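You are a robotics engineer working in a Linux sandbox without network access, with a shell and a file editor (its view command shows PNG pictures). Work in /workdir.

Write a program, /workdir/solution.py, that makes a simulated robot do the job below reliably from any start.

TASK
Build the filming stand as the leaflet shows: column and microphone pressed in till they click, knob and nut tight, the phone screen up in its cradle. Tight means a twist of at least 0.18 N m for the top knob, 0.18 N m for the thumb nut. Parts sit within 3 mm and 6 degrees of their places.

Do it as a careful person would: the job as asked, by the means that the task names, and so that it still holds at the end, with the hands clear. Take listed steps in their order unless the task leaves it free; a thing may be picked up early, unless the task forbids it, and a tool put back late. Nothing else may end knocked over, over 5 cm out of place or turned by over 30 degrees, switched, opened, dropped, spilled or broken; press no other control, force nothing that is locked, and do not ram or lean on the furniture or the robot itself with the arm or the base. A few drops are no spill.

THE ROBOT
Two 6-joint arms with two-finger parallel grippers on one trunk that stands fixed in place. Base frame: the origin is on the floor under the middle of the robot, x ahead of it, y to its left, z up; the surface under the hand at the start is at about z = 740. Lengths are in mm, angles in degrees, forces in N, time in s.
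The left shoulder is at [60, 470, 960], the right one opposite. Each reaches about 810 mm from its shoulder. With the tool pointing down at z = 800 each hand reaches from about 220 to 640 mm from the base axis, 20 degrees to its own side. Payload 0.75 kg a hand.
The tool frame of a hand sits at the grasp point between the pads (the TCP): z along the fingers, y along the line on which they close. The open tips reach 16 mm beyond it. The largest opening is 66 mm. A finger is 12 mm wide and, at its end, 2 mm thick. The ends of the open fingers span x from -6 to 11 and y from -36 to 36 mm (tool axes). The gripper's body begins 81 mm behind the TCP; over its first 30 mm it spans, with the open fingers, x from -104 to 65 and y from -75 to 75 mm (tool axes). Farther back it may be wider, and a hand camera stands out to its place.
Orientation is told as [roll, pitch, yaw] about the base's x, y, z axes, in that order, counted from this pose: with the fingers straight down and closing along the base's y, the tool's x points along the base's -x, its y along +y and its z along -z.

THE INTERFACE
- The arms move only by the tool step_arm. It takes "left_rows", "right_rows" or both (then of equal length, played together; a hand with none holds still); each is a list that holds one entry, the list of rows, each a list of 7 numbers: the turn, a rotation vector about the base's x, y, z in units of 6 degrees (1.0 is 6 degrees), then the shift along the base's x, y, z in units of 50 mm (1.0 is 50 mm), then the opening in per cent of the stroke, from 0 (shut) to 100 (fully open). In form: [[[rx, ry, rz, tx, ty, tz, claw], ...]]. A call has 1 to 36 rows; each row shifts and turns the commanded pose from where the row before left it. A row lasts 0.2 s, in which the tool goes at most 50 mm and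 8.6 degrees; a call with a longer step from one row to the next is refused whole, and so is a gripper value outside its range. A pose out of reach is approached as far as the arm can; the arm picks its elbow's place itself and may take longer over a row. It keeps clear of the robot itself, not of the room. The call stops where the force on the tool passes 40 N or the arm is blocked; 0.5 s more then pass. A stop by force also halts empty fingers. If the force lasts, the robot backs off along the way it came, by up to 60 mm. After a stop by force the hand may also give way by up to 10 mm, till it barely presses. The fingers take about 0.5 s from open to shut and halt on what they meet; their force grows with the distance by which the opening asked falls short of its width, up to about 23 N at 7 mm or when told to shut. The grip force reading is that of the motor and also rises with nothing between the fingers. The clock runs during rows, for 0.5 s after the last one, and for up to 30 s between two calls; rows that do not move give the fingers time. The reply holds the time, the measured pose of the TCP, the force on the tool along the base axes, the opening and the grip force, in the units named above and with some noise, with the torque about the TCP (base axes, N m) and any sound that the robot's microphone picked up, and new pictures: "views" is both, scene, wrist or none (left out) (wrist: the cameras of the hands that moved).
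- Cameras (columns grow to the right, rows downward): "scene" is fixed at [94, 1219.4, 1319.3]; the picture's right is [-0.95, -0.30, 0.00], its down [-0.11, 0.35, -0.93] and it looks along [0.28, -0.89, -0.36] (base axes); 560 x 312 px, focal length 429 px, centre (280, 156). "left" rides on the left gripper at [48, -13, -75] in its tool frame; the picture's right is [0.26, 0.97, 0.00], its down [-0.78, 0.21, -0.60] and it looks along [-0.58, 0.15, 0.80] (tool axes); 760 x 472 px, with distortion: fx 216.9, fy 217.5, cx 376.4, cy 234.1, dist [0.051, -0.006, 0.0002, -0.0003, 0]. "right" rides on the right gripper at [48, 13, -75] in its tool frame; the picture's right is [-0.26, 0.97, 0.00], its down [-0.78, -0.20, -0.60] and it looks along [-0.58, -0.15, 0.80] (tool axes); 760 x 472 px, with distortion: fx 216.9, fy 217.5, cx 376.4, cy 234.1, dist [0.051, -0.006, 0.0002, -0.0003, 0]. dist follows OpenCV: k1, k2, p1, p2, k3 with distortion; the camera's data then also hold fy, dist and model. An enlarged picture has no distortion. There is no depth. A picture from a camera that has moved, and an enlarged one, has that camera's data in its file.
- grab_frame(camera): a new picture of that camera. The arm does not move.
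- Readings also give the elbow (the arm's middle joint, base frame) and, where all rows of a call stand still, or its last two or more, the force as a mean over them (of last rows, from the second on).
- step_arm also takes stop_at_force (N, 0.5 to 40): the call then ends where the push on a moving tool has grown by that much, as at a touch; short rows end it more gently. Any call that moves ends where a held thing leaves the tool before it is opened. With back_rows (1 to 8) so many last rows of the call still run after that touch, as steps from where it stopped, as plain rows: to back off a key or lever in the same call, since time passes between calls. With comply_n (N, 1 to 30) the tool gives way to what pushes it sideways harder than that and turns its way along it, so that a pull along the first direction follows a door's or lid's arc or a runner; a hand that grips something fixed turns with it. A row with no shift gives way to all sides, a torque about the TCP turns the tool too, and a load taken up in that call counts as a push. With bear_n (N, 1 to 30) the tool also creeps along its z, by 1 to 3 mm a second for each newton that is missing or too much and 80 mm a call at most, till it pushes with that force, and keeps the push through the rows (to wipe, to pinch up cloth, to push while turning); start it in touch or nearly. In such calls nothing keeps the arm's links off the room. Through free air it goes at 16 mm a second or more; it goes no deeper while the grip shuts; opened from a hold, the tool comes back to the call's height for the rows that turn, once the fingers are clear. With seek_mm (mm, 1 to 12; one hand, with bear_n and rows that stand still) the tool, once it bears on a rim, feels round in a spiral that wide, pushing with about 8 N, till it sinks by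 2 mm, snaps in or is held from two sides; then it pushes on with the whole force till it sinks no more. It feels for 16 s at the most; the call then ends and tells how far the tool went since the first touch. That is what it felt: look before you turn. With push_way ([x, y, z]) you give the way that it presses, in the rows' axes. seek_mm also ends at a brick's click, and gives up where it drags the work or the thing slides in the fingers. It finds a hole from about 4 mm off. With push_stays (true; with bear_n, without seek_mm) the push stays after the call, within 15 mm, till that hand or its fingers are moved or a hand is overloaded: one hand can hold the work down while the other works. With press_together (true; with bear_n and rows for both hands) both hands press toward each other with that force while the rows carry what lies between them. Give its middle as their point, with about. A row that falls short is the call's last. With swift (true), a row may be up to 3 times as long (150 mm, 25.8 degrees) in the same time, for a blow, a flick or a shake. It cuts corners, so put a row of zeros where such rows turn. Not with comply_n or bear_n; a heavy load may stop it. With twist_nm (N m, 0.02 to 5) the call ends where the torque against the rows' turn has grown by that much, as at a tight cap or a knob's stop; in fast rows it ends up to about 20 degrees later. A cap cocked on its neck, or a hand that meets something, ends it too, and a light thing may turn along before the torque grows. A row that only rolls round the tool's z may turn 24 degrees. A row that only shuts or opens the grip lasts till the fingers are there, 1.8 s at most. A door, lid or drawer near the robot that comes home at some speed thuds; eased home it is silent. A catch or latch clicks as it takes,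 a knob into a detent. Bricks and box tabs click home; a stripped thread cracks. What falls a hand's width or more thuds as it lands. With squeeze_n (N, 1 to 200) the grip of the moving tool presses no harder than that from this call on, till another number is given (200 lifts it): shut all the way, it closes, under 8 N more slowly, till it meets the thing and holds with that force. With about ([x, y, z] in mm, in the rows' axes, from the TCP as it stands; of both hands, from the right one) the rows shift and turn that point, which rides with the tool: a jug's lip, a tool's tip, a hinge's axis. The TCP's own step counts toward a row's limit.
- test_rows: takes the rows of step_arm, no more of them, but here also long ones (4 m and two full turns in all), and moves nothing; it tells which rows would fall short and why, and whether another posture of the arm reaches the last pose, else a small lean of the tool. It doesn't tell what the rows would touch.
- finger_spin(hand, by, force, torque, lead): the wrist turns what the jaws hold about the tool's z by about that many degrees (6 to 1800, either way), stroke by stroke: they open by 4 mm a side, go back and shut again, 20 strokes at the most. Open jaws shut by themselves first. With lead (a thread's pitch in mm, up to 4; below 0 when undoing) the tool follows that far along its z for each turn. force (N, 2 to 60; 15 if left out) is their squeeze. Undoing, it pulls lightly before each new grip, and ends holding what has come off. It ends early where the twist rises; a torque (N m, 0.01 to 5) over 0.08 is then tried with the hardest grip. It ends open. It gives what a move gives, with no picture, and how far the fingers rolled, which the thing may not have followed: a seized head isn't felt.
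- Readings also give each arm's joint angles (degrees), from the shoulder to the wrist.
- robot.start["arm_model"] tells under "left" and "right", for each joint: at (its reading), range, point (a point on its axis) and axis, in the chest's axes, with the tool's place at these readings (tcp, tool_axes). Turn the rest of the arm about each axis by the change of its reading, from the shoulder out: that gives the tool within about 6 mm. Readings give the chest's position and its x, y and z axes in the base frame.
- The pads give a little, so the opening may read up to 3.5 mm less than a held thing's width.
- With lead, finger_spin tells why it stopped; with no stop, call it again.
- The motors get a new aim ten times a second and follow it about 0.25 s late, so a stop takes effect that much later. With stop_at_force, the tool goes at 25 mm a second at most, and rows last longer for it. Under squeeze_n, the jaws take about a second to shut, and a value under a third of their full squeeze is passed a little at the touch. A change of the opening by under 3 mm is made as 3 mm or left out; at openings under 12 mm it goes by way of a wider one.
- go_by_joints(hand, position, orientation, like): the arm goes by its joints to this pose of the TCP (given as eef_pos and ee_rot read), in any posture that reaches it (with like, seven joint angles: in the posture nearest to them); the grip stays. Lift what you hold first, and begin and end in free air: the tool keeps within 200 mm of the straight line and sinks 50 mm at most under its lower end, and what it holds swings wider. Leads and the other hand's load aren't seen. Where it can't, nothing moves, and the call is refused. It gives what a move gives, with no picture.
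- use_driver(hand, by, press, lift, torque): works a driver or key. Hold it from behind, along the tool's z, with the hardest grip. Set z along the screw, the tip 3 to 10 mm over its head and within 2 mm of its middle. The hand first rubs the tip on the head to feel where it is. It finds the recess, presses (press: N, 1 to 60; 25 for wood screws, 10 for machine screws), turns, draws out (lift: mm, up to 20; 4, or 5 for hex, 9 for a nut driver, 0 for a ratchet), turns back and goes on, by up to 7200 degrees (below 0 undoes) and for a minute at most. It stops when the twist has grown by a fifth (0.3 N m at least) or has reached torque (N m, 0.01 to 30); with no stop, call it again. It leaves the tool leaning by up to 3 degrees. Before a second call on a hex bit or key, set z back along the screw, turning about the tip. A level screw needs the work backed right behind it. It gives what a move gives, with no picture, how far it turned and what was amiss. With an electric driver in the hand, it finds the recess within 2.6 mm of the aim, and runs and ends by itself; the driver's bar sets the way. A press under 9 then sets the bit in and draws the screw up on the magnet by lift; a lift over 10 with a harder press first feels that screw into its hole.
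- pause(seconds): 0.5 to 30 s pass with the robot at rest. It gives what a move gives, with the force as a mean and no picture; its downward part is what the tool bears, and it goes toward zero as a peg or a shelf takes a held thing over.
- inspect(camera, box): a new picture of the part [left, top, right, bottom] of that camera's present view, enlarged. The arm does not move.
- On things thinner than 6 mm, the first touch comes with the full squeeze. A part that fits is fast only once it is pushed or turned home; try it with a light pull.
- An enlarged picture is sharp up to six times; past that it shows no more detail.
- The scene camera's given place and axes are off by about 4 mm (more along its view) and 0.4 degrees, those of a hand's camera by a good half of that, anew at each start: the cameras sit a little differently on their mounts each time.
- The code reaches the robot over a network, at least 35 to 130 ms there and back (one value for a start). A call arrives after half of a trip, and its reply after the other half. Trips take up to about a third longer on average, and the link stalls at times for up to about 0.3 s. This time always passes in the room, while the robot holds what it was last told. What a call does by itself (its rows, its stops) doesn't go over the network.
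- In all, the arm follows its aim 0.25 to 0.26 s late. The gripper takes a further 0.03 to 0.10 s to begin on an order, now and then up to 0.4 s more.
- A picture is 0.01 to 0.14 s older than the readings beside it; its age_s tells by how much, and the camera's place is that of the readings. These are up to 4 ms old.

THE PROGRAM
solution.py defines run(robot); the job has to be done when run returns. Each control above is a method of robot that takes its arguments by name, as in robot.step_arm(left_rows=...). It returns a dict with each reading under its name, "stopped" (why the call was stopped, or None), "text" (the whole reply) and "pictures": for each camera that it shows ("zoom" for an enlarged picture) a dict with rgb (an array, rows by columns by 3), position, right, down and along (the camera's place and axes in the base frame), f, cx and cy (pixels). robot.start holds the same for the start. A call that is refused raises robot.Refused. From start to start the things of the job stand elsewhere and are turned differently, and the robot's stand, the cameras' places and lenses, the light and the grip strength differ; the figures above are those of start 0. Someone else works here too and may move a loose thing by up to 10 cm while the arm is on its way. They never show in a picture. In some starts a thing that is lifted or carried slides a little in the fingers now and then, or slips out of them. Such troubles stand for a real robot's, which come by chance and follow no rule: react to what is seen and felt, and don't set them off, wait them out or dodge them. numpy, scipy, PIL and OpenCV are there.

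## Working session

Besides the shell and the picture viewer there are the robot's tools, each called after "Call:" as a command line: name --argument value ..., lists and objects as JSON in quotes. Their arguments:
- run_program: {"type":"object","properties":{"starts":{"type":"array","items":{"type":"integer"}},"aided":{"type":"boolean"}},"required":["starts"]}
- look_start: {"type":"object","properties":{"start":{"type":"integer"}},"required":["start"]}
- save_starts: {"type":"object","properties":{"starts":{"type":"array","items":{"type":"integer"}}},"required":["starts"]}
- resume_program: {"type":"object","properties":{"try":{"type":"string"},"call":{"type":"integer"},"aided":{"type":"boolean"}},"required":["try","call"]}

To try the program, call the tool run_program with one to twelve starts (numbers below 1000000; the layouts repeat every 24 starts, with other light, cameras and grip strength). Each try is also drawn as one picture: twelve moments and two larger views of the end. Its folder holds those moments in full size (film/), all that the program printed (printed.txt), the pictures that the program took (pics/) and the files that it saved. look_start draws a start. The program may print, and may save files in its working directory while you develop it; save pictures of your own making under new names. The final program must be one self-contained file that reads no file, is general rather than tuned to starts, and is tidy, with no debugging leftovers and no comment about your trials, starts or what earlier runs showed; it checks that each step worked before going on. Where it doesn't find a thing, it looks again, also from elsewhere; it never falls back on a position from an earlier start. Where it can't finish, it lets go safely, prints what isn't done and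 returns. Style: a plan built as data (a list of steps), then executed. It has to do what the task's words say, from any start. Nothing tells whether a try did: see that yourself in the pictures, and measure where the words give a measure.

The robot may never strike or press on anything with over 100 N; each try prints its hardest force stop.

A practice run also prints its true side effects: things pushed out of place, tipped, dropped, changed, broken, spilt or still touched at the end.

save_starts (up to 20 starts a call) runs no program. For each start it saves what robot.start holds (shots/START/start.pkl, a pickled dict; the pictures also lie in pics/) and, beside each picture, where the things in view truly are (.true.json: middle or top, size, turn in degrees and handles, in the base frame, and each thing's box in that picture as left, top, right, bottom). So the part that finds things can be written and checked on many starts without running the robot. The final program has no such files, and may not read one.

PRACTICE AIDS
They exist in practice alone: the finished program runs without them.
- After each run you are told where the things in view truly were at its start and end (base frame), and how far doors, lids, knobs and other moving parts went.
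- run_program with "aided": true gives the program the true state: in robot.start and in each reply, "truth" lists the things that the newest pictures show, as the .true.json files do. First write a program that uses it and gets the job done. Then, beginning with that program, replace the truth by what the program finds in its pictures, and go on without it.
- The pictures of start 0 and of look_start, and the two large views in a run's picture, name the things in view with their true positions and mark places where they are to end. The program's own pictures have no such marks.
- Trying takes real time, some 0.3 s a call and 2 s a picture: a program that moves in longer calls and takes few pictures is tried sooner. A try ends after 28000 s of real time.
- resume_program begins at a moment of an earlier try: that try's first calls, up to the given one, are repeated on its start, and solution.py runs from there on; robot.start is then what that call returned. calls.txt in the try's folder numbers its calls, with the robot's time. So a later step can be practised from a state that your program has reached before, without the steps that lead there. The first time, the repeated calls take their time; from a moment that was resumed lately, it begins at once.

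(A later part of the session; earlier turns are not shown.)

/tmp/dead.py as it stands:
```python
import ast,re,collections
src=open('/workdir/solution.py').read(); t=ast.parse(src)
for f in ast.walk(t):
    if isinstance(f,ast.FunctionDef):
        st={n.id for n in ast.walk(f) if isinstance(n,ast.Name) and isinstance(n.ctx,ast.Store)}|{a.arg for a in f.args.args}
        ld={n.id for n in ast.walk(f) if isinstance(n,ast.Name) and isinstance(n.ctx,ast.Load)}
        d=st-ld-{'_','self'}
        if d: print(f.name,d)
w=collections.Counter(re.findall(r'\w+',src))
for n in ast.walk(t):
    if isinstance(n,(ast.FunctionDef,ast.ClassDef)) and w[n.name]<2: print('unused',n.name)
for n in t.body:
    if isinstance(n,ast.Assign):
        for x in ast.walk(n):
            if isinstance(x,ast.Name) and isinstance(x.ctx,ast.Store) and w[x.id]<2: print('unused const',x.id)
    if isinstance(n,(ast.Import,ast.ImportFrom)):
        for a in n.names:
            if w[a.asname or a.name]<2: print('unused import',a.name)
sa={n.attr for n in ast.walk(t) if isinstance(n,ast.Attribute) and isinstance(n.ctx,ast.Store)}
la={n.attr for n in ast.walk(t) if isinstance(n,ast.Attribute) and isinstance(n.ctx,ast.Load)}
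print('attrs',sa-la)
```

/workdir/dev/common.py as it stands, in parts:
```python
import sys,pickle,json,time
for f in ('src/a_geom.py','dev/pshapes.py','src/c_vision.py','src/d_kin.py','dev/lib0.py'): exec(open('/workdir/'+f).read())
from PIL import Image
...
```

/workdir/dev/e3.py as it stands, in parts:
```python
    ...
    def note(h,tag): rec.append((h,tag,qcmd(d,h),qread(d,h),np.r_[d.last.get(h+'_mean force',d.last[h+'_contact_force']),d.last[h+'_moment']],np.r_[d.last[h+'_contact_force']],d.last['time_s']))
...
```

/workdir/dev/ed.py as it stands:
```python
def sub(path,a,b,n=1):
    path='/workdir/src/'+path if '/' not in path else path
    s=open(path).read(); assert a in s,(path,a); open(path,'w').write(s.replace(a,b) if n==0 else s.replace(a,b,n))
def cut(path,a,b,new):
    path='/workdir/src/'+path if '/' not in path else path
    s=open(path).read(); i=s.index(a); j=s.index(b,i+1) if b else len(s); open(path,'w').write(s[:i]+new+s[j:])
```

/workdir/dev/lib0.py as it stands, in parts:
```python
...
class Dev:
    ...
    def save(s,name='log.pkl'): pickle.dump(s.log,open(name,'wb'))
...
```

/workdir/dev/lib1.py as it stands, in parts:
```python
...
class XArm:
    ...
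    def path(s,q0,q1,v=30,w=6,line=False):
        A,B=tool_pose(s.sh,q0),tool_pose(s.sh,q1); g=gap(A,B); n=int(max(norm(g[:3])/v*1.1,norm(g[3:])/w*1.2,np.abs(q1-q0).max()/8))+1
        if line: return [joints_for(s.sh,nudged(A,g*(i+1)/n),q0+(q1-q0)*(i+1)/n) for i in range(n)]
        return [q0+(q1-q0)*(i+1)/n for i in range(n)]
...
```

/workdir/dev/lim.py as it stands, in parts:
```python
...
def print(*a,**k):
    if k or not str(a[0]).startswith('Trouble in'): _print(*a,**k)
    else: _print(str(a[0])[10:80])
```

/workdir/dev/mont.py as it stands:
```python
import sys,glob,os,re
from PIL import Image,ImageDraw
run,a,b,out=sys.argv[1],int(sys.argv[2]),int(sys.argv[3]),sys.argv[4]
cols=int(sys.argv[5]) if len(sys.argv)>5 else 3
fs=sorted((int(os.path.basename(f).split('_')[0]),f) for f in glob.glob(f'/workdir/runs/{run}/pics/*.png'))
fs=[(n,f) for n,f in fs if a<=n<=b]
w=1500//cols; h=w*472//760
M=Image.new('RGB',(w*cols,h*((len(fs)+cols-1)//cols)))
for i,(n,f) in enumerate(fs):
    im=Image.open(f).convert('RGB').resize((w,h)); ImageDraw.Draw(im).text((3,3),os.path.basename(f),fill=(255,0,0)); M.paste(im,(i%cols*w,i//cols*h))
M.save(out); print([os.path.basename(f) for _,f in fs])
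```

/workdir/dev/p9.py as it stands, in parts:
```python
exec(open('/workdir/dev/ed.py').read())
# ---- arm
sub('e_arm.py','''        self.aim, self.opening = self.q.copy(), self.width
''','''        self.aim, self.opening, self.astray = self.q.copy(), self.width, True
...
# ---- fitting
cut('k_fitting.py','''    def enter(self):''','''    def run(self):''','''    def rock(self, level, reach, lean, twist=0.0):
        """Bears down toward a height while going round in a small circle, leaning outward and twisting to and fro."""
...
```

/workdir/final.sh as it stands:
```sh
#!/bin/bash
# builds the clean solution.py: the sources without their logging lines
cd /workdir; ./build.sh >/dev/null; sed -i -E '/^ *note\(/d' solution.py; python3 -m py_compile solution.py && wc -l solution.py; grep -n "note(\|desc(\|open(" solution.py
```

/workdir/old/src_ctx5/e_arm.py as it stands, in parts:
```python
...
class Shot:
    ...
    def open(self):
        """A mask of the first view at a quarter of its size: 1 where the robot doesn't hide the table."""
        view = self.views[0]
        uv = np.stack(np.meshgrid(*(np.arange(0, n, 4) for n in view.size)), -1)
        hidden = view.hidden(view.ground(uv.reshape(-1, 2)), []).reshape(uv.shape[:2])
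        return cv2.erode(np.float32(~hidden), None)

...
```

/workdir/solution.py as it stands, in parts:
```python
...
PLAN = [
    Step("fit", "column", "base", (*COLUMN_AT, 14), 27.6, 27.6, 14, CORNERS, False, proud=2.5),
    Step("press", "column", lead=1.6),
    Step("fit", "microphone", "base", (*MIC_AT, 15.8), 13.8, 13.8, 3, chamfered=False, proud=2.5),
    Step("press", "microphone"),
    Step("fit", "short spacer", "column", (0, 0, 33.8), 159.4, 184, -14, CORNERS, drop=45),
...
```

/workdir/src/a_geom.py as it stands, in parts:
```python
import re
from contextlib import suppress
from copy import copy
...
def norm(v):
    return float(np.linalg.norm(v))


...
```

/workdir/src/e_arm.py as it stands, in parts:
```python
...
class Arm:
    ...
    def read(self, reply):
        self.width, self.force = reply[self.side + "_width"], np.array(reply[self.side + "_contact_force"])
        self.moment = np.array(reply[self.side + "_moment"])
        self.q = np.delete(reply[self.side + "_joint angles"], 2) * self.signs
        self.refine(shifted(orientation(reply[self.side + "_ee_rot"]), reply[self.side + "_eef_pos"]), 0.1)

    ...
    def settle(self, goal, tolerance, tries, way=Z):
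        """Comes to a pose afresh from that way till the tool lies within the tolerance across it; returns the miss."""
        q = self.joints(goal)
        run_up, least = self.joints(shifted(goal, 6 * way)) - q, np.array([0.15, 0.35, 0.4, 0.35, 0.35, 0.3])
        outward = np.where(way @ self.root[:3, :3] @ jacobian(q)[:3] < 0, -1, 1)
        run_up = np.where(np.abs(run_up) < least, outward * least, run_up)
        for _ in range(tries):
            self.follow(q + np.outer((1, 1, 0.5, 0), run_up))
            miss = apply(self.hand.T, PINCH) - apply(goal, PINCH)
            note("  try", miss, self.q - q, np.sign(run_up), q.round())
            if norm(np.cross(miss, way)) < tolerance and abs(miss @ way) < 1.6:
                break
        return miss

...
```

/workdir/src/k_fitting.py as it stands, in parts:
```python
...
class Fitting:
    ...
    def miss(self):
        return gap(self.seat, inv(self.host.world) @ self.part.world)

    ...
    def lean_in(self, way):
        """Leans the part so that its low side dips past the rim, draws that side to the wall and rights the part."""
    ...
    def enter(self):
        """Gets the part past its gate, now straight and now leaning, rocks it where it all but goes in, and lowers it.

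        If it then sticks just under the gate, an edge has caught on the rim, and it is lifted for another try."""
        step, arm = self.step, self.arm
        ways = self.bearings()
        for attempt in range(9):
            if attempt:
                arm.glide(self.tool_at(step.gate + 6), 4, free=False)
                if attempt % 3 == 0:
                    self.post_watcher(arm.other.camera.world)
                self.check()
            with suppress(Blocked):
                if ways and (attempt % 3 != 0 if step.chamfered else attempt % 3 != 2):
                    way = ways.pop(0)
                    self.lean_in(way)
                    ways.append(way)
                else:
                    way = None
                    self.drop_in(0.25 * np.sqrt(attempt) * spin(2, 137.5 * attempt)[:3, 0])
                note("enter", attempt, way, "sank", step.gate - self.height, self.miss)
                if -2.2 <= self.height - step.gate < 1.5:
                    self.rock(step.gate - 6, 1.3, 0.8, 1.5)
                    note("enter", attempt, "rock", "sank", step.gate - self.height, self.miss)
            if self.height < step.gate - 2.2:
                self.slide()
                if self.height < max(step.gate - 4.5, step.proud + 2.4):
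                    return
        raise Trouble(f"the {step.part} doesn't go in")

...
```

```bash
cd /workdir && python3 - <<'E'
exec(open('/workdir/dev/ed.py').read())
sub('a_geom.py','import re\n','''"""Builds the filming stand in the leaflet's order.

The steps are listed in PLAN, at the end of this file. The arms are first calibrated on the cutting mat by their
cameras, and the parts are found by fitting their shapes to the pictures. Each step is then carried out and checked:
a fit by a picture, a press by its click, a screw by its torque. After a trouble all things are sought afresh and the
step is tried another way.
"""
import re
''')
sub('e_arm.py','''        """Comes to a pose afresh from that way till the tool lies within the tolerance across it; returns the miss."""
''','''        """Comes to a pose afresh from that way till the tool lies within the tolerance across it or meets something.

        Returns the miss."""
''')
sub('e_arm.py','''            if norm(np.cross(miss, way)) < tolerance and abs(miss @ way) < 1.6:
''','''            if (norm(np.cross(miss, way)) < tolerance and abs(miss @ way) < 1.6) or norm(self.force) > 20:
''')
sub('k_fitting.py','''                    way = ways.pop(0)
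                    self.lean_in(way)
                    ways.append(way)
                else:
                    way = None
''','''                    way = ways.pop(0)
                    self.lean_in(way)
                    ways.append(way)
                else:
''')
sub('k_fitting.py','note("enter", attempt, way, "sank"','note("enter", attempt, "sank"')
E
./final.sh; awk 'length>120' solution.py | head; diff old/clean_047.py solution.py; python3 /tmp/dead.py; python3 -c "
import solution; print(len(solution.PLAN))"; md5sum solution.py; cp solution.py old/clean_049.py
```

```text
2733 solution.py
0a1,7
> """Builds the filming stand in the leaflet's order.
> 
> The steps are listed in PLAN, at the end of this file. The arms are first calibrated on the cutting mat by their
> cameras, and the parts are found by fitting their shapes to the pictures. Each step is then carried out and checked:
> a fit by a picture, a press by its click, a screw by its torque. After a trouble all things are sought afresh and the
> step is tried another way.
> """
1028c1035,1037
<         """Comes to a pose afresh from that way till the tool lies within the tolerance across it; returns the miss."""
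---
>         """Comes to a pose afresh from that way till the tool lies within the tolerance across it or meets something.
> 
>         Returns the miss."""
1036c1045
<             if norm(np.cross(miss, way)) < tolerance and abs(miss @ way) < 1.6:
---
>             if (norm(np.cross(miss, way)) < tolerance and abs(miss @ way) < 1.6) or norm(self.force) > 20:
2159d2167
<                     way = None
attrs set()
19
714b54328bff8bcd3eec9d4eaf1b71a7  solution.py
```

Call:
run_program --starts '[418,419,420,421,422,423]'

```text
start 418: the program ran to its end; ended at 1992 s after 1051 calls; force stops 0; side effects: none; picture: runs/049_start418/film.png
truly, at the start (base frame, mm): short spacer middle [594.0, 90.0, 773.0], turned 100.0 degrees; long spacer middle [570.0, 42.0, 783.0], turned 7.0 degrees; lamp yoke middle [605.0, 297.0, 754.0], turned -3.0 degrees; spot lamp middle [469.0, -232.0, 769.0], turned -4.0 degrees; spot lamp middle [397.0, -299.0, 769.0], turned 60.0 degrees; camera boom middle [453.0, 255.0, 774.0], turned 0.0 degrees; thick washer middle [511.0, -305.0, 750.0], turned -167.0 degrees; counterweight middle [419.0, -369.0, 752.0], turned 68.0 degrees; counterweight middle [318.0, -308.0, 752.0], turned -24.0 degrees; phone cradle middle [360.0, 209.0, 753.0], turned 66.0 degrees; phone middle [375.0, -195.0, 762.0], turned -90.0 degrees; square column middle [523.0, -169.0, 759.0], turned -104.0 degrees; top knob middle [569.0, -305.0, 758.0], turned 41.0 degrees; thumb nut middle [613.0, -241.0, 754.0], turned -3.0 degrees; microphone middle [538.0, -378.0, 756.0], turned 110.0 degrees; stand base middle [450.0, 5.0, 767.0], turned -90.0 degrees
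truly, at the end (base frame, mm): long spacer middle [503.0, 4.0, 903.0], turned 0.0 degrees; lamp yoke middle [474.0, 4.0, 857.0], turned -89.0 degrees; spot lamp middle [451.0, -92.0, 864.0], turned 172.0 degrees; spot lamp middle [449.0, 99.0, 864.0], turned -76.0 degrees; camera boom middle [483.0, 4.0, 968.0], turned -91.0 degrees; thick washer middle [504.0, 4.0, 961.0], turned 157.0 degrees; counterweight middle [559.0, 2.0, 962.0], turned -35.0 degrees; counterweight middle [558.0, 2.0, 974.0], turned -104.0 degrees; phone cradle middle [414.0, 5.0, 964.0], turned 89.0 degrees; phone middle [414.0, 6.0, 969.0], turned -91.0 degrees; top knob middle [503.0, 4.0, 977.0], turned -72.0 degrees; thumb nut middle [558.0, 3.0, 988.0], turned -31.0 degrees; microphone middle [503.0, -58.0, 799.0], turned -105.0 degrees

start 419: the program ran to its end; ended at 1990 s after 1094 calls; force stops 0; side effects: none; picture: runs/049_start419/film.png
truly, at the start (base frame, mm): short spacer middle [576.0, -79.0, 773.0], turned 37.0 degrees; long spacer middle [606.0, -13.0, 783.0], turned 2.0 degrees; lamp yoke middle [548.0, 167.0, 754.0], turned -90.0 degrees; spot lamp middle [607.0, -359.0, 769.0], turned -146.0 degrees; spot lamp middle [570.0, -479.0, 769.0], turned 162.0 degrees; camera boom middle [453.0, 155.0, 774.0], turned 0.0 degrees; thick washer middle [417.0, -327.0, 750.0], turned 94.0 degrees; counterweight middle [472.0, -389.0, 752.0], turned 90.0 degrees; counterweight middle [475.0, -263.0, 752.0], turned 54.0 degrees; phone cradle middle [334.0, 203.0, 753.0], turned 118.0 degrees; phone middle [375.0, -295.0, 762.0], turned -90.0 degrees; square column middle [404.0, -458.0, 756.0], turned -95.0 degrees; top knob middle [451.0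, -482.0, 758.0], turned -105.0 degrees; thumb nut middle [336.0, -424.0, 754.0], turned -77.0 degrees; microphone middle [333.0, -380.0, 756.0], turned 153.0 degrees; stand base middle [450.0, -95.0, 767.0], turned -90.0 degrees
truly, at the end (base frame, mm): short spacer middle [504.0, -93.0, 822.0], turned -179.0 degrees; long spacer middle [504.0, -93.0, 903.0], turned -91.0 degrees; lamp yoke middle [475.0, -93.0, 857.0], turned -90.0 degrees; spot lamp middle [451.0, -189.0, 864.0], turned -136.0 degrees; spot lamp middle [451.0, 3.0, 864.0], turned 67.0 degrees; camera boom middle [484.0, -93.0, 968.0], turned -91.0 degrees; thick washer middle [504.0, -92.0, 961.0], turned -86.0 degrees; counterweight middle [559.0, -94.0, 962.0], turned -10.0 degrees; counterweight middle [559.0, -94.0, 974.0], turned -18.0 degrees; phone cradle middle [414.0, -92.0, 964.0], turned 89.0 degrees; phone middle [414.0, -93.0, 969.0], turned -91.0 degrees; square column middle [504.0, -93.0, 869.0], turned -179.0 degrees; top knob middle [504.0, -93.0, 977.0], turned 126.0 degrees; thumb nut middle [559.0, -94.0, 988.0], turned -4.0 degrees; microphone middle [504.0, -155.0, 799.0], turned -86.0 degrees

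start 420: the program ran to its end; ended at 2065 s after 1089 calls; force stops 0; side effects: none; picture: runs/049_start420/film.png
truly, at the start (base frame, mm): short spacer middle [527.0, 15.0, 773.0], turned -155.0 degrees; long spacer middle [524.0, 194.0, 783.0], turned -49.0 degrees; lamp yoke middle [571.0, 345.0, 754.0], turned -177.0 degrees; spot lamp middle [464.0, -219.0, 769.0], turned -27.0 degrees; spot lamp middle [553.0, -379.0, 769.0], turned -165.0 degrees; camera boom middle [403.0, 255.0, 774.0], turned 0.0 degrees; thick washer middle [425.0, -295.0, 750.0], turned -90.0 degrees; counterweight middle [425.0, -150.0, 752.0], turned -90.0 degrees; counterweight middle [274.0, -323.0, 752.0], turned 109.0 degrees; phone cradle middle [333.0, 391.0, 753.0], turned -92.0 degrees; phone middle [325.0, -195.0, 762.0], turned -90.0 degrees; square column middle [518.0, -313.0, 759.0], turned -90.0 degrees; top knob middle [456.0, -370.0, 758.0], turned -172.0 degrees; thumb nut middle [364.0, -382.0, 754.0], turned 76.0 degrees; microphone middle [639.0, -268.0, 750.0], turned -77.0 degrees; stand base middle [400.0, 5.0, 767.0], turned -90.0 degrees
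truly, at the end (base frame, mm): short spacer middle [461.0, 6.0, 822.0], turned -85.0 degrees; long spacer middle [461.0, 6.0, 903.0], turned 5.0 degrees; lamp yoke middle [432.0, 3.0, 857.0], turned -85.0 degrees; spot lamp middle [399.0, 97.0, 864.0], turned -139.0 degrees; spot lamp middle [416.0, -94.0, 864.0], turned -161.0 degrees; camera boom middle [441.0, 4.0, 968.0], turned -84.0 degrees; thick washer middle [461.0, 6.0, 961.0], turned -12.0 degrees; counterweight middle [515.0, 12.0, 974.0], turned -174.0 degrees; counterweight middle [515.0, 12.0, 962.0], turned -46.0 degrees; phone cradle middle [372.0, -3.0, 964.0], turned 96.0 degrees; phone middle [371.0, -3.0, 969.0], turned -84.0 degrees; top knob middle [461.0, 6.0, 977.0], turned 82.0 degrees; thumb nut middle [516.0, 12.0, 988.0], turned -91.0 degrees; microphone middle [465.0, -56.0, 799.0], turned 13.0 degrees
Trouble in 'tighten nut': the stand gives way as the nut is turned

start 421: the program ran to its end; ended at 2970 s after 1508 calls; force stops 0; side effects: none; picture: runs/049_start421/film.png
truly, at the start (base frame, mm): short spacer middle [465.0, 205.0, 773.0], turned -90.0 degrees; long spacer middle [425.0, -55.0, 783.0], turned -7.0 degrees; lamp yoke middle [668.0, 258.0, 754.0], turned 90.0 degrees; spot lamp middle [701.0, -217.0, 769.0], turned 152.0 degrees; spot lamp middle [654.0, -368.0, 769.0], turned 119.0 degrees; camera boom middle [553.0, 255.0, 774.0], turned 0.0 degrees; thick washer middle [575.0, -295.0, 750.0], turned -90.0 degrees; counterweight middle [579.0, -163.0, 752.0], turned -127.0 degrees; counterweight middle [575.0, -225.0, 752.0], turned -90.0 degrees; phone cradle middle [443.0, 411.0, 753.0], turned 117.0 degrees; phone middle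 [475.0, -195.0, 762.0], turned -90.0 degrees; square column middle [440.0, -370.0, 756.0], turned -54.0 degrees; top knob middle [630.0, -280.0, 758.0], turned -82.0 degrees; thumb nut middle [439.0, -293.0, 754.0], turned 67.0 degrees; microphone middle [517.0, -293.0, 756.0], turned 11.0 degrees; stand base middle [550.0, 5.0, 767.0], turned -90.0 degrees
truly, at the end (base frame, mm): short spacer middle [605.0, 1.0, 822.0], turned -90.0 degrees; long spacer middle [605.0, 1.0, 903.0], turned 89.0 degrees; lamp yoke middle [576.0, 1.0, 857.0], turned -90.0 degrees; spot lamp middle [551.0, 96.0, 864.0], turned -82.0 degrees; spot lamp middle [551.0, -95.0, 864.0], turned -123.0 degrees; camera boom middle [585.0, 2.0, 968.0], turned -92.0 degrees; thick washer middle [605.0, 2.0, 961.0], turned -128.0 degrees; counterweight middle [660.0, 0.0, 962.0], turned -172.0 degrees; counterweight middle [660.0, -1.0, 974.0], turned -51.0 degrees; phone cradle middle [515.0, 4.0, 964.0], turned -93.0 degrees; phone middle [516.0, 4.0, 969.0], turned -93.0 degrees; top knob middle [605.0, 1.0, 977.0], turned -176.0 degrees; thumb nut middle [660.0, 0.0, 988.0], turned -33.0 degrees; microphone middle [605.0, -61.0, 799.0], turned -126.0 degrees
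Trouble in 'fit boom': the boom is not where it was
Trouble in 'tighten nut': the nut is not where it was

start 422: the program ran to its end; ended at 1973 s after 1087 calls; force stops 0; side effects: none; picture: runs/049_start422/film.png
truly, at the start (base frame, mm): short spacer middle [443.0, 30.0, 773.0], turned 8.0 degrees; long spacer middle [324.0, -95.0, 783.0], turned -7.0 degrees; lamp yoke middle [537.0, 125.0, 754.0], turned 90.0 degrees; spot lamp middle [597.0, -365.0, 769.0], turned 38.0 degrees; spot lamp middle [595.0, -519.0, 769.0], turned 126.0 degrees; camera boom middle [445.0, 159.0, 774.0], turned 6.0 degrees; thick washer middle [332.0, -360.0, 750.0], turned -16.0 degrees; counterweight middle [323.0, -538.0, 752.0], turned 167.0 degrees; counterweight middle [482.0, -388.0, 752.0], turned 8.0 degrees; phone cradle middle [341.0, 217.0, 753.0], turned -48.0 degrees; phone middle [375.0, -345.0, 762.0], turned -90.0 degrees; square column middle [505.0, -294.0, 759.0], turned -125.0 degrees; top knob middle [501.0, -524.0, 758.0], turned 105.0 degrees; thumb nut middle [317.0, -429.0, 754.0], turned 38.0 degrees; microphone middle [426.0, -296.0, 756.0], turned -100.0 degrees; stand base middle [450.0, -145.0, 767.0], turned -90.0 degrees
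truly, at the end (base frame, mm): short spacer middle [505.0, -141.0, 822.0], turned 90.0 degrees; long spacer middle [505.0, -141.0, 903.0], turned -91.0 degrees; lamp yoke middle [476.0, -141.0, 857.0], turned -91.0 degrees; spot lamp middle [453.0, -45.0, 864.0], turned 36.0 degrees; spot lamp middle [450.0, -236.0, 864.0], turned 135.0 degrees; camera boom middle [485.0, -141.0, 968.0], turned -92.0 degrees; thick washer middle [506.0, -141.0, 961.0], turned -21.0 degrees; counterweight middle [560.0, -143.0, 962.0], turned -69.0 degrees; counterweight middle [560.0, -143.0, 974.0], turned 125.0 degrees; phone cradle middle [416.0, -138.0, 964.0], turned 88.0 degrees; phone middle [416.0, -138.0, 969.0], turned -92.0 degrees; square column middle [505.0, -141.0, 869.0], turned -89.0 degrees; top knob middle [505.0, -141.0, 977.0], turned -76.0 degrees; thumb nut middle [560.0, -143.0, 988.0], turned -121.0 degrees; microphone middle [505.0, -203.0, 799.0], turned -106.0 degrees

start 423: the program ran to its end; ended at 2521 s after 1328 calls; force stops 0; side effects: none; picture: runs/049_start423/film.png
truly, at the start (base frame, mm): short spacer middle [442.0, 254.0, 773.0], turned 125.0 degrees; long spacer middle [371.0, 187.0, 783.0], turned -78.0 degrees; lamp yoke middle [589.0, 273.0, 754.0], turned -87.0 degrees; spot lamp middle [655.0, -283.0, 769.0], turned -4.0 degrees; spot lamp middle [592.0, -284.0, 769.0], turned 153.0 degrees; camera boom middle [503.0, 305.0, 774.0], turned 0.0 degrees; thick washer middle [367.0, -258.0, 750.0], turned -76.0 degrees; counterweight middle [633.0, -197.0, 752.0], turned -95.0 degrees; counterweight middle [526.0, -221.0, 752.0], turned -176.0 degrees; phone cradle middle [394.0, 360.0, 753.0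], turned -120.0 degrees; phone middle [425.0, -145.0, 762.0], turned -90.0 degrees; square column middle [470.0, -326.0, 756.0], turned -112.0 degrees; top knob middle [390.0, -326.0, 758.0], turned 144.0 degrees; thumb nut middle [368.0, -123.0, 754.0], turned 75.0 degrees; microphone middle [465.0, -262.0, 756.0], turned 180.0 degrees; stand base middle [500.0, 55.0, 767.0], turned -90.0 degrees
truly, at the end (base frame, mm): long spacer middle [553.0, 52.0, 903.0], turned -90.0 degrees; lamp yoke middle [524.0, 53.0, 857.0], turned -91.0 degrees; spot lamp middle [498.0, -42.0, 864.0], turned 101.0 degrees; spot lamp middle [501.0, 149.0, 864.0], turned 33.0 degrees; camera boom middle [533.0, 53.0, 968.0], turned -91.0 degrees; thick washer middle [554.0, 52.0, 961.0], turned 0.0 degrees; counterweight middle [608.0, 51.0, 974.0], turned 173.0 degrees; counterweight middle [608.0, 51.0, 962.0], turned 115.0 degrees; phone cradle middle [463.0, 54.0, 964.0], turned -91.0 degrees; phone middle [463.0, 54.0, 969.0], turned -91.0 degrees; top knob middle [553.0, 52.0, 977.0], turned 143.0 degrees; thumb nut middle [608.0, 51.0, 988.0], turned 45.0 degrees; microphone middle [553.0, -10.0, 799.0], turned -160.0 degrees
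Trouble in 'tighten nut': the nut is not where it was
```

Call:
run_program --starts '[424,425,426,427,428,429]'

```text
start 424: the program ran to its end; ended at 2054 s after 1149 calls; force stops 0; side effects: none; picture: runs/050_start424/film.png
truly, at the start (base frame, mm): short spacer middle [365.0, 155.0, 773.0], turned -90.0 degrees; long spacer middle [321.0, 81.0, 783.0], turned -117.0 degrees; lamp yoke middle [576.0, 221.0, 754.0], turned 99.0 degrees; spot lamp middle [535.0, -313.0, 769.0], turned -111.0 degrees; spot lamp middle [565.0, -375.0, 769.0], turned -90.0 degrees; camera boom middle [453.0, 205.0, 774.0], turned 0.0 degrees; thick washer middle [429.0, -390.0, 750.0], turned -104.0 degrees; counterweight middle [475.0, -200.0, 752.0], turned -90.0 degrees; counterweight middle [611.0, -192.0, 752.0], turned 164.0 degrees; phone cradle middle [365.0, 270.0, 753.0], turned -90.0 degrees; phone middle [375.0, -245.0, 762.0], turned -90.0 degrees; square column middle [533.0, -257.0, 759.0], turned 162.0 degrees; top knob middle [497.0, -432.0, 758.0], turned -54.0 degrees; thumb nut middle [550.0, -421.0, 754.0], turned 175.0 degrees; microphone middle [342.0, -393.0, 756.0], turned -127.0 degrees; stand base middle [450.0, -45.0, 767.0], turned -90.0 degrees
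truly, at the end (base frame, mm): short spacer middle [511.0, -41.0, 822.0], turned -85.0 degrees; long spacer middle [511.0, -41.0, 903.0], turned -86.0 degrees; lamp yoke middle [482.0, -43.0, 857.0], turned -86.0 degrees; spot lamp middle [451.0, 51.0, 864.0], turned -85.0 degrees; spot lamp middle [463.0, -140.0, 864.0], turned -76.0 degrees; camera boom middle [491.0, -42.0, 968.0], turned -87.0 degrees; thick washer middle [510.0, -41.0, 961.0], turned -31.0 degrees; counterweight middle [565.0, -37.0, 962.0], turned -165.0 degrees; counterweight middle [565.0, -37.0, 974.0], turned 163.0 degrees; phone cradle middle [421.0, -46.0, 964.0], turned 93.0 degrees; phone middle [421.0, -47.0, 969.0], turned -87.0 degrees; square column middle [511.0, -41.0, 869.0], turned -84.0 degrees; top knob middle [511.0, -41.0, 977.0], turned 148.0 degrees; thumb nut middle [565.0, -38.0, 988.0], turned -104.0 degrees; microphone middle [515.0, -103.0, 799.0], turned -96.0 degrees
Trouble in 'tighten nut': the stand gives way as the nut is turned

start 425: the program ran to its end; ended at 2168 s after 1190 calls; force stops 0; side effects: none; picture: runs/050_start425/film.png
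truly, at the start (base frame, mm): short spacer middle [662.0, 191.0, 755.0], turned 152.0 degrees; long spacer middle [433.0, 404.0, 783.0], turned 23.0 degrees; lamp yoke middle [587.0, 401.0, 754.0], turned 91.0 degrees; spot lamp middle [394.0, -240.0, 769.0], turned 177.0 degrees; spot lamp middle [565.0, -258.0, 769.0], turned 114.0 degrees; camera boom middle [462.0, 270.0, 774.0], turned 1.0 degrees; thick washer middle [593.0, -327.0, 750.0], turned 75.0 degrees; counterweight middle [538.0, -176.0, 752.0], turned -167.0 degrees; counterweight middle [475.0, -175.0, 752.0], turned -90.0 degrees; phone cradle middle [318.0, 441.0, 753.0], turned -85.0 degrees; phone middle [375.0, -145.0, 762.0], turned -90.0 degrees; square column middle [565.0, -110.0, 859.0], turned -90.0 degrees; top knob middle [450.0, -326.0, 758.0], turned -124.0 degrees; thumb nut middle [517.0, -328.0, 754.0], turned 84.0 degrees; microphone middle [612.0, -182.0, 753.0], turned 4.0 degrees; stand base middle [450.0, 55.0, 767.0], turned -90.0 degrees
truly, at the end (base frame, mm): short spacer middle [504.0, 55.0, 822.0], turned 2.0 degrees; long spacer middle [504.0, 55.0, 903.0], turned -89.0 degrees; lamp yoke middle [476.0, 54.0, 857.0], turned -88.0 degrees; spot lamp middle [448.0, 148.0, 864.0], turned -13.0 degrees; spot lamp middle [454.0, -43.0, 864.0], turned 118.0 degrees; camera boom middle [484.0, 55.0, 968.0], turned -90.0 degrees; thick washer middle [505.0, 54.0, 961.0], turned 26.0 degrees; counterweight middle [560.0, 55.0, 974.0], turned 135.0 degrees; counterweight middle [560.0, 55.0, 962.0], turned -130.0 degrees; phone cradle middle [414.0, 55.0, 964.0], turned -90.0 degrees; phone middle [414.0, 54.0, 969.0], turned -90.0 degrees; square column middle [504.0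, 55.0, 869.0], turned -88.0 degrees; top knob middle [504.0, 55.0, 977.0], turned 81.0 degrees; thumb nut middle [559.0, 55.0, 988.0], turned 10.0 degrees; microphone middle [504.0, -7.0, 799.0], turned 160.0 degrees
Trouble in 'fit lamp': the right arm was stopped (stopped in row 7 (right hand): the held thing left the tool; the commanded pose is now the measured one)

start 426: the program ran to its end; ended at 2600 s after 1336 calls; force stops 0; side effects: none; picture: runs/050_start426/film.png
truly, at the start (base frame, mm): short spacer middle [491.0, 121.0, 773.0], turned 171.0 degrees; long spacer middle [485.0, 28.0, 783.0], turned -42.0 degrees; lamp yoke middle [648.0, 167.0, 754.0], turned -90.0 degrees; spot lamp middle [579.0, -457.0, 769.0], turned -76.0 degrees; spot lamp middle [705.0, -366.0, 769.0], turned 2.0 degrees; camera boom middle [553.0, 155.0, 774.0], turned 0.0 degrees; thick washer middle [564.0, -367.0, 750.0], turned -118.0 degrees; counterweight middle [643.0, -365.0, 752.0], turned 5.0 degrees; counterweight middle [673.0, -449.0, 752.0], turned -71.0 degrees; phone cradle middle [444.0, 213.0, 753.0], turned 1.0 degrees; phone middle [474.0, -296.0, 762.0], turned -91.0 degrees; square column middle [515.0, -305.0, 775.0], turned 179.0 degrees; top knob middle [444.0, -486.0, 758.0], turned -134.0 degrees; thumb nut middle [548.0, -252.0, 754.0], turned 101.0 degrees; microphone middle [524.0, -453.0, 756.0], turned -75.0 degrees; stand base middle [550.0, -95.0, 767.0], turned -90.0 degrees
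truly, at the end (base frame, mm): short spacer middle [606.0, -91.0, 822.0], turned 90.0 degrees; long spacer middle [606.0, -91.0, 903.0], turned -91.0 degrees; lamp yoke middle [577.0, -91.0, 857.0], turned -91.0 degrees; spot lamp middle [553.0, 5.0, 864.0], turned -147.0 degrees; spot lamp middle [551.0, -186.0, 864.0], turned 63.0 degrees; camera boom middle [586.0, -90.0, 968.0], turned -92.0 degrees; thick washer middle [606.0, -91.0, 960.0], turned -86.0 degrees; counterweight middle [660.0, -92.0, 962.0], turned -27.0 degrees; counterweight middle [661.0, -92.0, 974.0], turned -112.0 degrees; phone cradle middle [516.0, -88.0, 964.0], turned 88.0 degrees; phone middle [517.0, -88.0, 969.0], turned -92.0 degrees; square column middle [606.0, -91.0, 869.0], turned 1.0 degrees; top knob middle [606.0, -91.0, 977.0], turned 85.0 degrees; thumb nut middle [661.0, -93.0, 988.0], turned -12.0 degrees; microphone middle [606.0, -153.0, 799.0], turned -114.0 degrees
Trouble in 'tighten nut': the right arm can't reach that far

start 427: the program ran to its end; ended at 2537 s after 1287 calls; force stops 0; side effects: none; picture: runs/050_start427/film.png
truly, at the start (base frame, mm): short spacer middle [625.0, 86.0, 773.0], turned 97.0 degrees; long spacer middle [409.0, 177.0, 783.0], turned 13.0 degrees; lamp yoke middle [598.0, 267.0, 754.0], turned -90.0 degrees; spot lamp middle [615.0, -245.0, 769.0], turned -90.0 degrees; spot lamp middle [613.0, -337.0, 769.0], turned 20.0 degrees; camera boom middle [503.0, 255.0, 774.0], turned 0.0 degrees; thick washer middle [558.0, -274.0, 750.0], turned -27.0 degrees; counterweight middle [517.0, -148.0, 752.0], turned -33.0 degrees; counterweight middle [503.0, -216.0, 752.0], turned -87.0 degrees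; phone cradle middle [402.0, 352.0, 753.0], turned 72.0 degrees; phone middle [425.0, -195.0, 762.0], turned -90.0 degrees; square column middle [387.0, -293.0, 756.0], turned 172.0 degrees; top knob middle [476.0, -359.0, 758.0], turned -104.0 degrees; thumb nut middle [463.0, -283.0, 754.0], turned -19.0 degrees; microphone middle [388.0, -352.0, 756.0], turned -113.0 degrees; stand base middle [500.0, 5.0, 767.0], turned -90.0 degrees
truly, at the end (base frame, mm): long spacer middle [555.0, 2.0, 903.0], turned 0.0 degrees; lamp yoke middle [526.0, 2.0, 857.0], turned -89.0 degrees; spot lamp middle [502.0, -94.0, 864.0], turned 12.0 degrees; spot lamp middle [500.0, 97.0, 864.0], turned 160.0 degrees; camera boom middle [535.0, 2.0, 968.0], turned -91.0 degrees; thick washer middle [556.0, 2.0, 960.0], turned 35.0 degrees; counterweight middle [610.0, 1.0, 974.0], turned -95.0 degrees; counterweight middle [610.0, 0.0, 962.0], turned -142.0 degrees; phone cradle middle [465.0, 3.0, 964.0], turned -91.0 degrees; phone middle [465.0, 4.0, 969.0], turned -91.0 degrees; top knob middle [555.0, 2.0, 977.0], turned 129.0 degrees; thumb nut middle [610.0, 1.0, 988.0], turned -155.0 degrees; microphone middle [555.0, -60.0, 799.0], turned -99.0 degrees
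Trouble in 'fit knob': the knob is not where it was
Trouble in 'tighten knob': the fingers don't get round the knob
Trouble in 'fit nut': the right arm was stopped (stopped in row 5 (right hand): the held thing left the tool; the commanded pose is now the measured one)

start 428: the program ran to its end; ended at 2067 s after 1081 calls; force stops 0; side effects: none; picture: runs/050_start428/film.png
truly, at the start (base frame, mm): short spacer middle [330.0, -46.0, 773.0], turned 158.0 degrees; long spacer middle [332.0, 146.0, 783.0], turned -157.0 degrees; lamp yoke middle [621.0, 363.0, 754.0], turned 164.0 degrees; spot lamp middle [451.0, -178.0, 769.0], turned 52.0 degrees; spot lamp middle [532.0, -256.0, 769.0], turned -114.0 degrees; camera boom middle [453.0, 305.0, 774.0], turned 0.0 degrees; thick washer middle [606.0, -262.0, 750.0], turned -45.0 degrees; counterweight middle [449.0, -93.0, 752.0], turned 178.0 degrees; counterweight middle [602.0, -328.0, 752.0], turned -14.0 degrees; phone cradle middle [352.0, 321.0, 753.0], turned 63.0 degrees; phone middle [375.0, -145.0, 762.0], turned -90.0 degrees; square column middle [548.0, -187.0, 758.0], turned 21.0 degrees; top knob middle [411.0, -318.0, 758.0], turned 1.0 degrees; thumb nut middle [337.0, -240.0, 754.0], turned 33.0 degrees; microphone middle [417.0, -261.0, 756.0], turned -32.0 degrees; stand base middle [450.0, 55.0, 767.0], turned -90.0 degrees
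truly, at the end (base frame, mm): long spacer middle [507.0, 54.0, 903.0], turned -180.0 degrees; lamp yoke middle [478.0, 53.0, 857.0], turned -90.0 degrees; spot lamp middle [453.0, 149.0, 864.0], turned -102.0 degrees; spot lamp middle [454.0, -42.0, 864.0], turned -116.0 degrees; camera boom middle [487.0, 54.0, 968.0], turned -91.0 degrees; thick washer middle [508.0, 54.0, 960.0], turned -100.0 degrees; counterweight middle [562.0, 53.0, 974.0], turned 101.0 degrees; counterweight middle [562.0, 53.0, 962.0], turned -33.0 degrees; phone cradle middle [417.0, 55.0, 964.0], turned -91.0 degrees; phone middle [417.0, 54.0, 969.0], turned -91.0 degrees; top knob middle [507.0, 54.0, 977.0], turned 163.0 degrees; thumb nut middle [562.0, 53.0, 988.0], turned 62.0 degrees
Trouble in 'tighten knob': the left arm can't reach that far

start 429: the program ran to its end; ended at 2085 s after 1125 calls; force stops 0; side effects: none; picture: runs/050_start429/film.png
truly, at the start (base frame, mm): short spacer middle [295.0, 91.0, 773.0], turned -141.0 degrees; long spacer middle [523.0, -60.0, 783.0], turned 75.0 degrees; lamp yoke middle [508.0, 208.0, 754.0], turned -85.0 degrees; spot lamp middle [367.0, -482.0, 769.0], turned -75.0 degrees; spot lamp middle [394.0, -348.0, 769.0], turned 90.0 degrees; camera boom middle [403.0, 155.0, 774.0], turned 0.0 degrees; thick washer middle [273.0, -399.0, 750.0], turned -70.0 degrees; counterweight middle [496.0, -484.0, 752.0], turned -9.0 degrees; counterweight middle [408.0, -287.0, 752.0], turned 51.0 degrees; phone cradle middle [307.0, 229.0, 753.0], turned -108.0 degrees; phone middle [325.0, -295.0, 762.0], turned -90.0 degrees; square column middle [515.0, -363.0, 759.0], turned -132.0 degrees; top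 knob middle [425.0, -457.0, 758.0], turned -90.0 degrees; thumb nut middle [284.0, -489.0, 754.0], turned -19.0 degrees; microphone middle [413.0, -403.0, 756.0], turned 152.0 degrees; stand base middle [400.0, -95.0, 767.0], turned -90.0 degrees
truly, at the end (base frame, mm): short spacer middle [457.0, -94.0, 822.0], turned -179.0 degrees; long spacer middle [457.0, -95.0, 903.0], turned 90.0 degrees; lamp yoke middle [428.0, -95.0, 857.0], turned -89.0 degrees; spot lamp middle [402.0, 1.0, 864.0], turned 178.0 degrees; spot lamp middle [403.0, -191.0, 864.0], turned -70.0 degrees; camera boom middle [437.0, -94.0, 968.0], turned -91.0 degrees; thick washer middle [457.0, -95.0, 961.0], turned 84.0 degrees; counterweight middle [512.0, -95.0, 962.0], turned -122.0 degrees; counterweight middle [512.0, -95.0, 974.0], turned -49.0 degrees; phone cradle middle [367.0, -93.0, 964.0], turned 88.0 degrees; phone middle [367.0, -93.0, 969.0], turned -92.0 degrees; square column middle [457.0, -94.0, 869.0], turned -89.0 degrees; top knob middle [457.0, -94.0, 977.0], turned 122.0 degrees; thumb nut middle [512.0, -95.0, 988.0], turned -118.0 degrees; microphone middle [457.0, -156.0, 799.0], turned -56.0 degrees
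Trouble in 'tighten knob': the right arm can't reach that far
```

```bash
cd /workdir && python3 - <<'E'
import glob,os
from PIL import Image,ImageDraw
runs=sorted(glob.glob('runs/049_*')+glob.glob('runs/050_*'))
w,h=375,233
M=Image.new('RGB',(w*4,h*3))
for i,r in enumerate(runs):
    f=sorted(glob.glob(r+'/pics/*.png'),key=lambda f:int(os.path.basename(f).split('_')[0]))[-2]
    im=Image.open(f).convert('RGB').resize((w,h)); ImageDraw.Draw(im).text((3,3),r[-3:],fill=(255,0,0)); M.paste(im,(i%4*w,i//4*h))
M.save('/tmp/a.png')
E
python3 dev/mont.py 050_start428 95 200 /tmp/b.png 6; md5sum solution.py runs/049_start418/solution.py runs/050_start429/solution.py; grep -l "Giving up" runs/049_*/printed.txt runs/050_*/printed.txt
```

```text
['101_zoom.png', '110_zoom.png', '115_zoom.png', '118_zoom.png', '119_zoom.png', '121_zoom.png', '122_zoom.png', '137_zoom.png', '138_zoom.png', '141_zoom.png', '142_right.png', '159_zoom.png', '167_zoom.png', '171_zoom.png', '173_zoom.png', '174_zoom.png', '176_zoom.png', '177_zoom.png', '196_zoom.png', '197_zoom.png', '199_zoom.png']
714b54328bff8bcd3eec9d4eaf1b71a7  solution.py
714b54328bff8bcd3eec9d4eaf1b71a7  runs/049_start418/solution.py
714b54328bff8bcd3eec9d4eaf1b71a7  runs/050_start429/solution.py
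```

View /tmp/a.png

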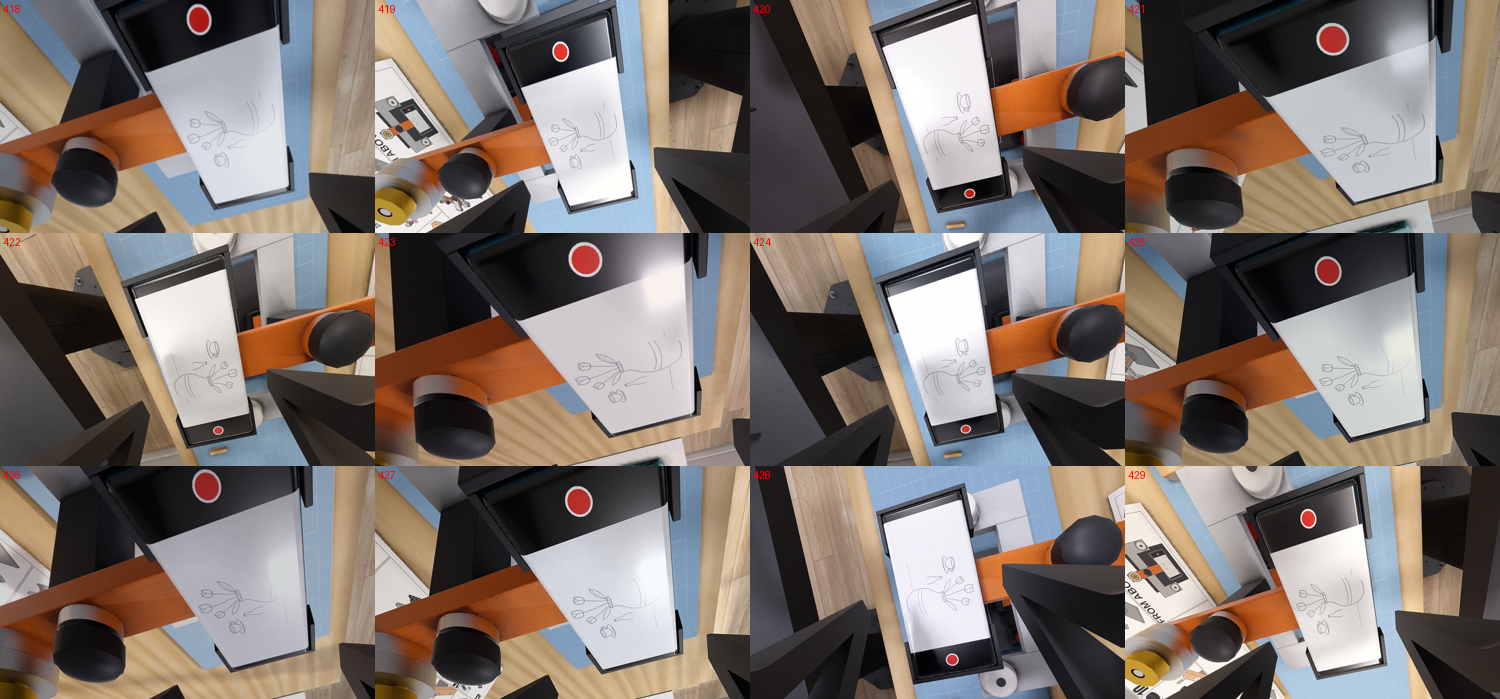

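View /tmp/b.png

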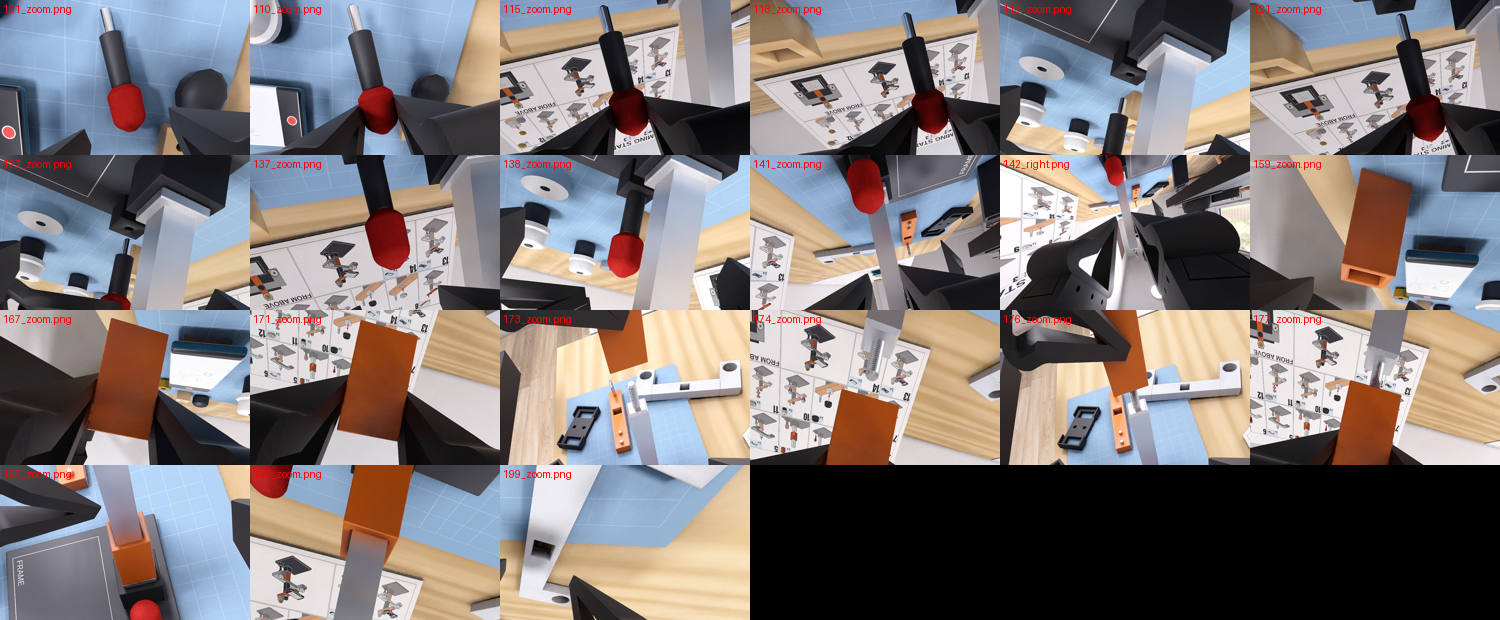

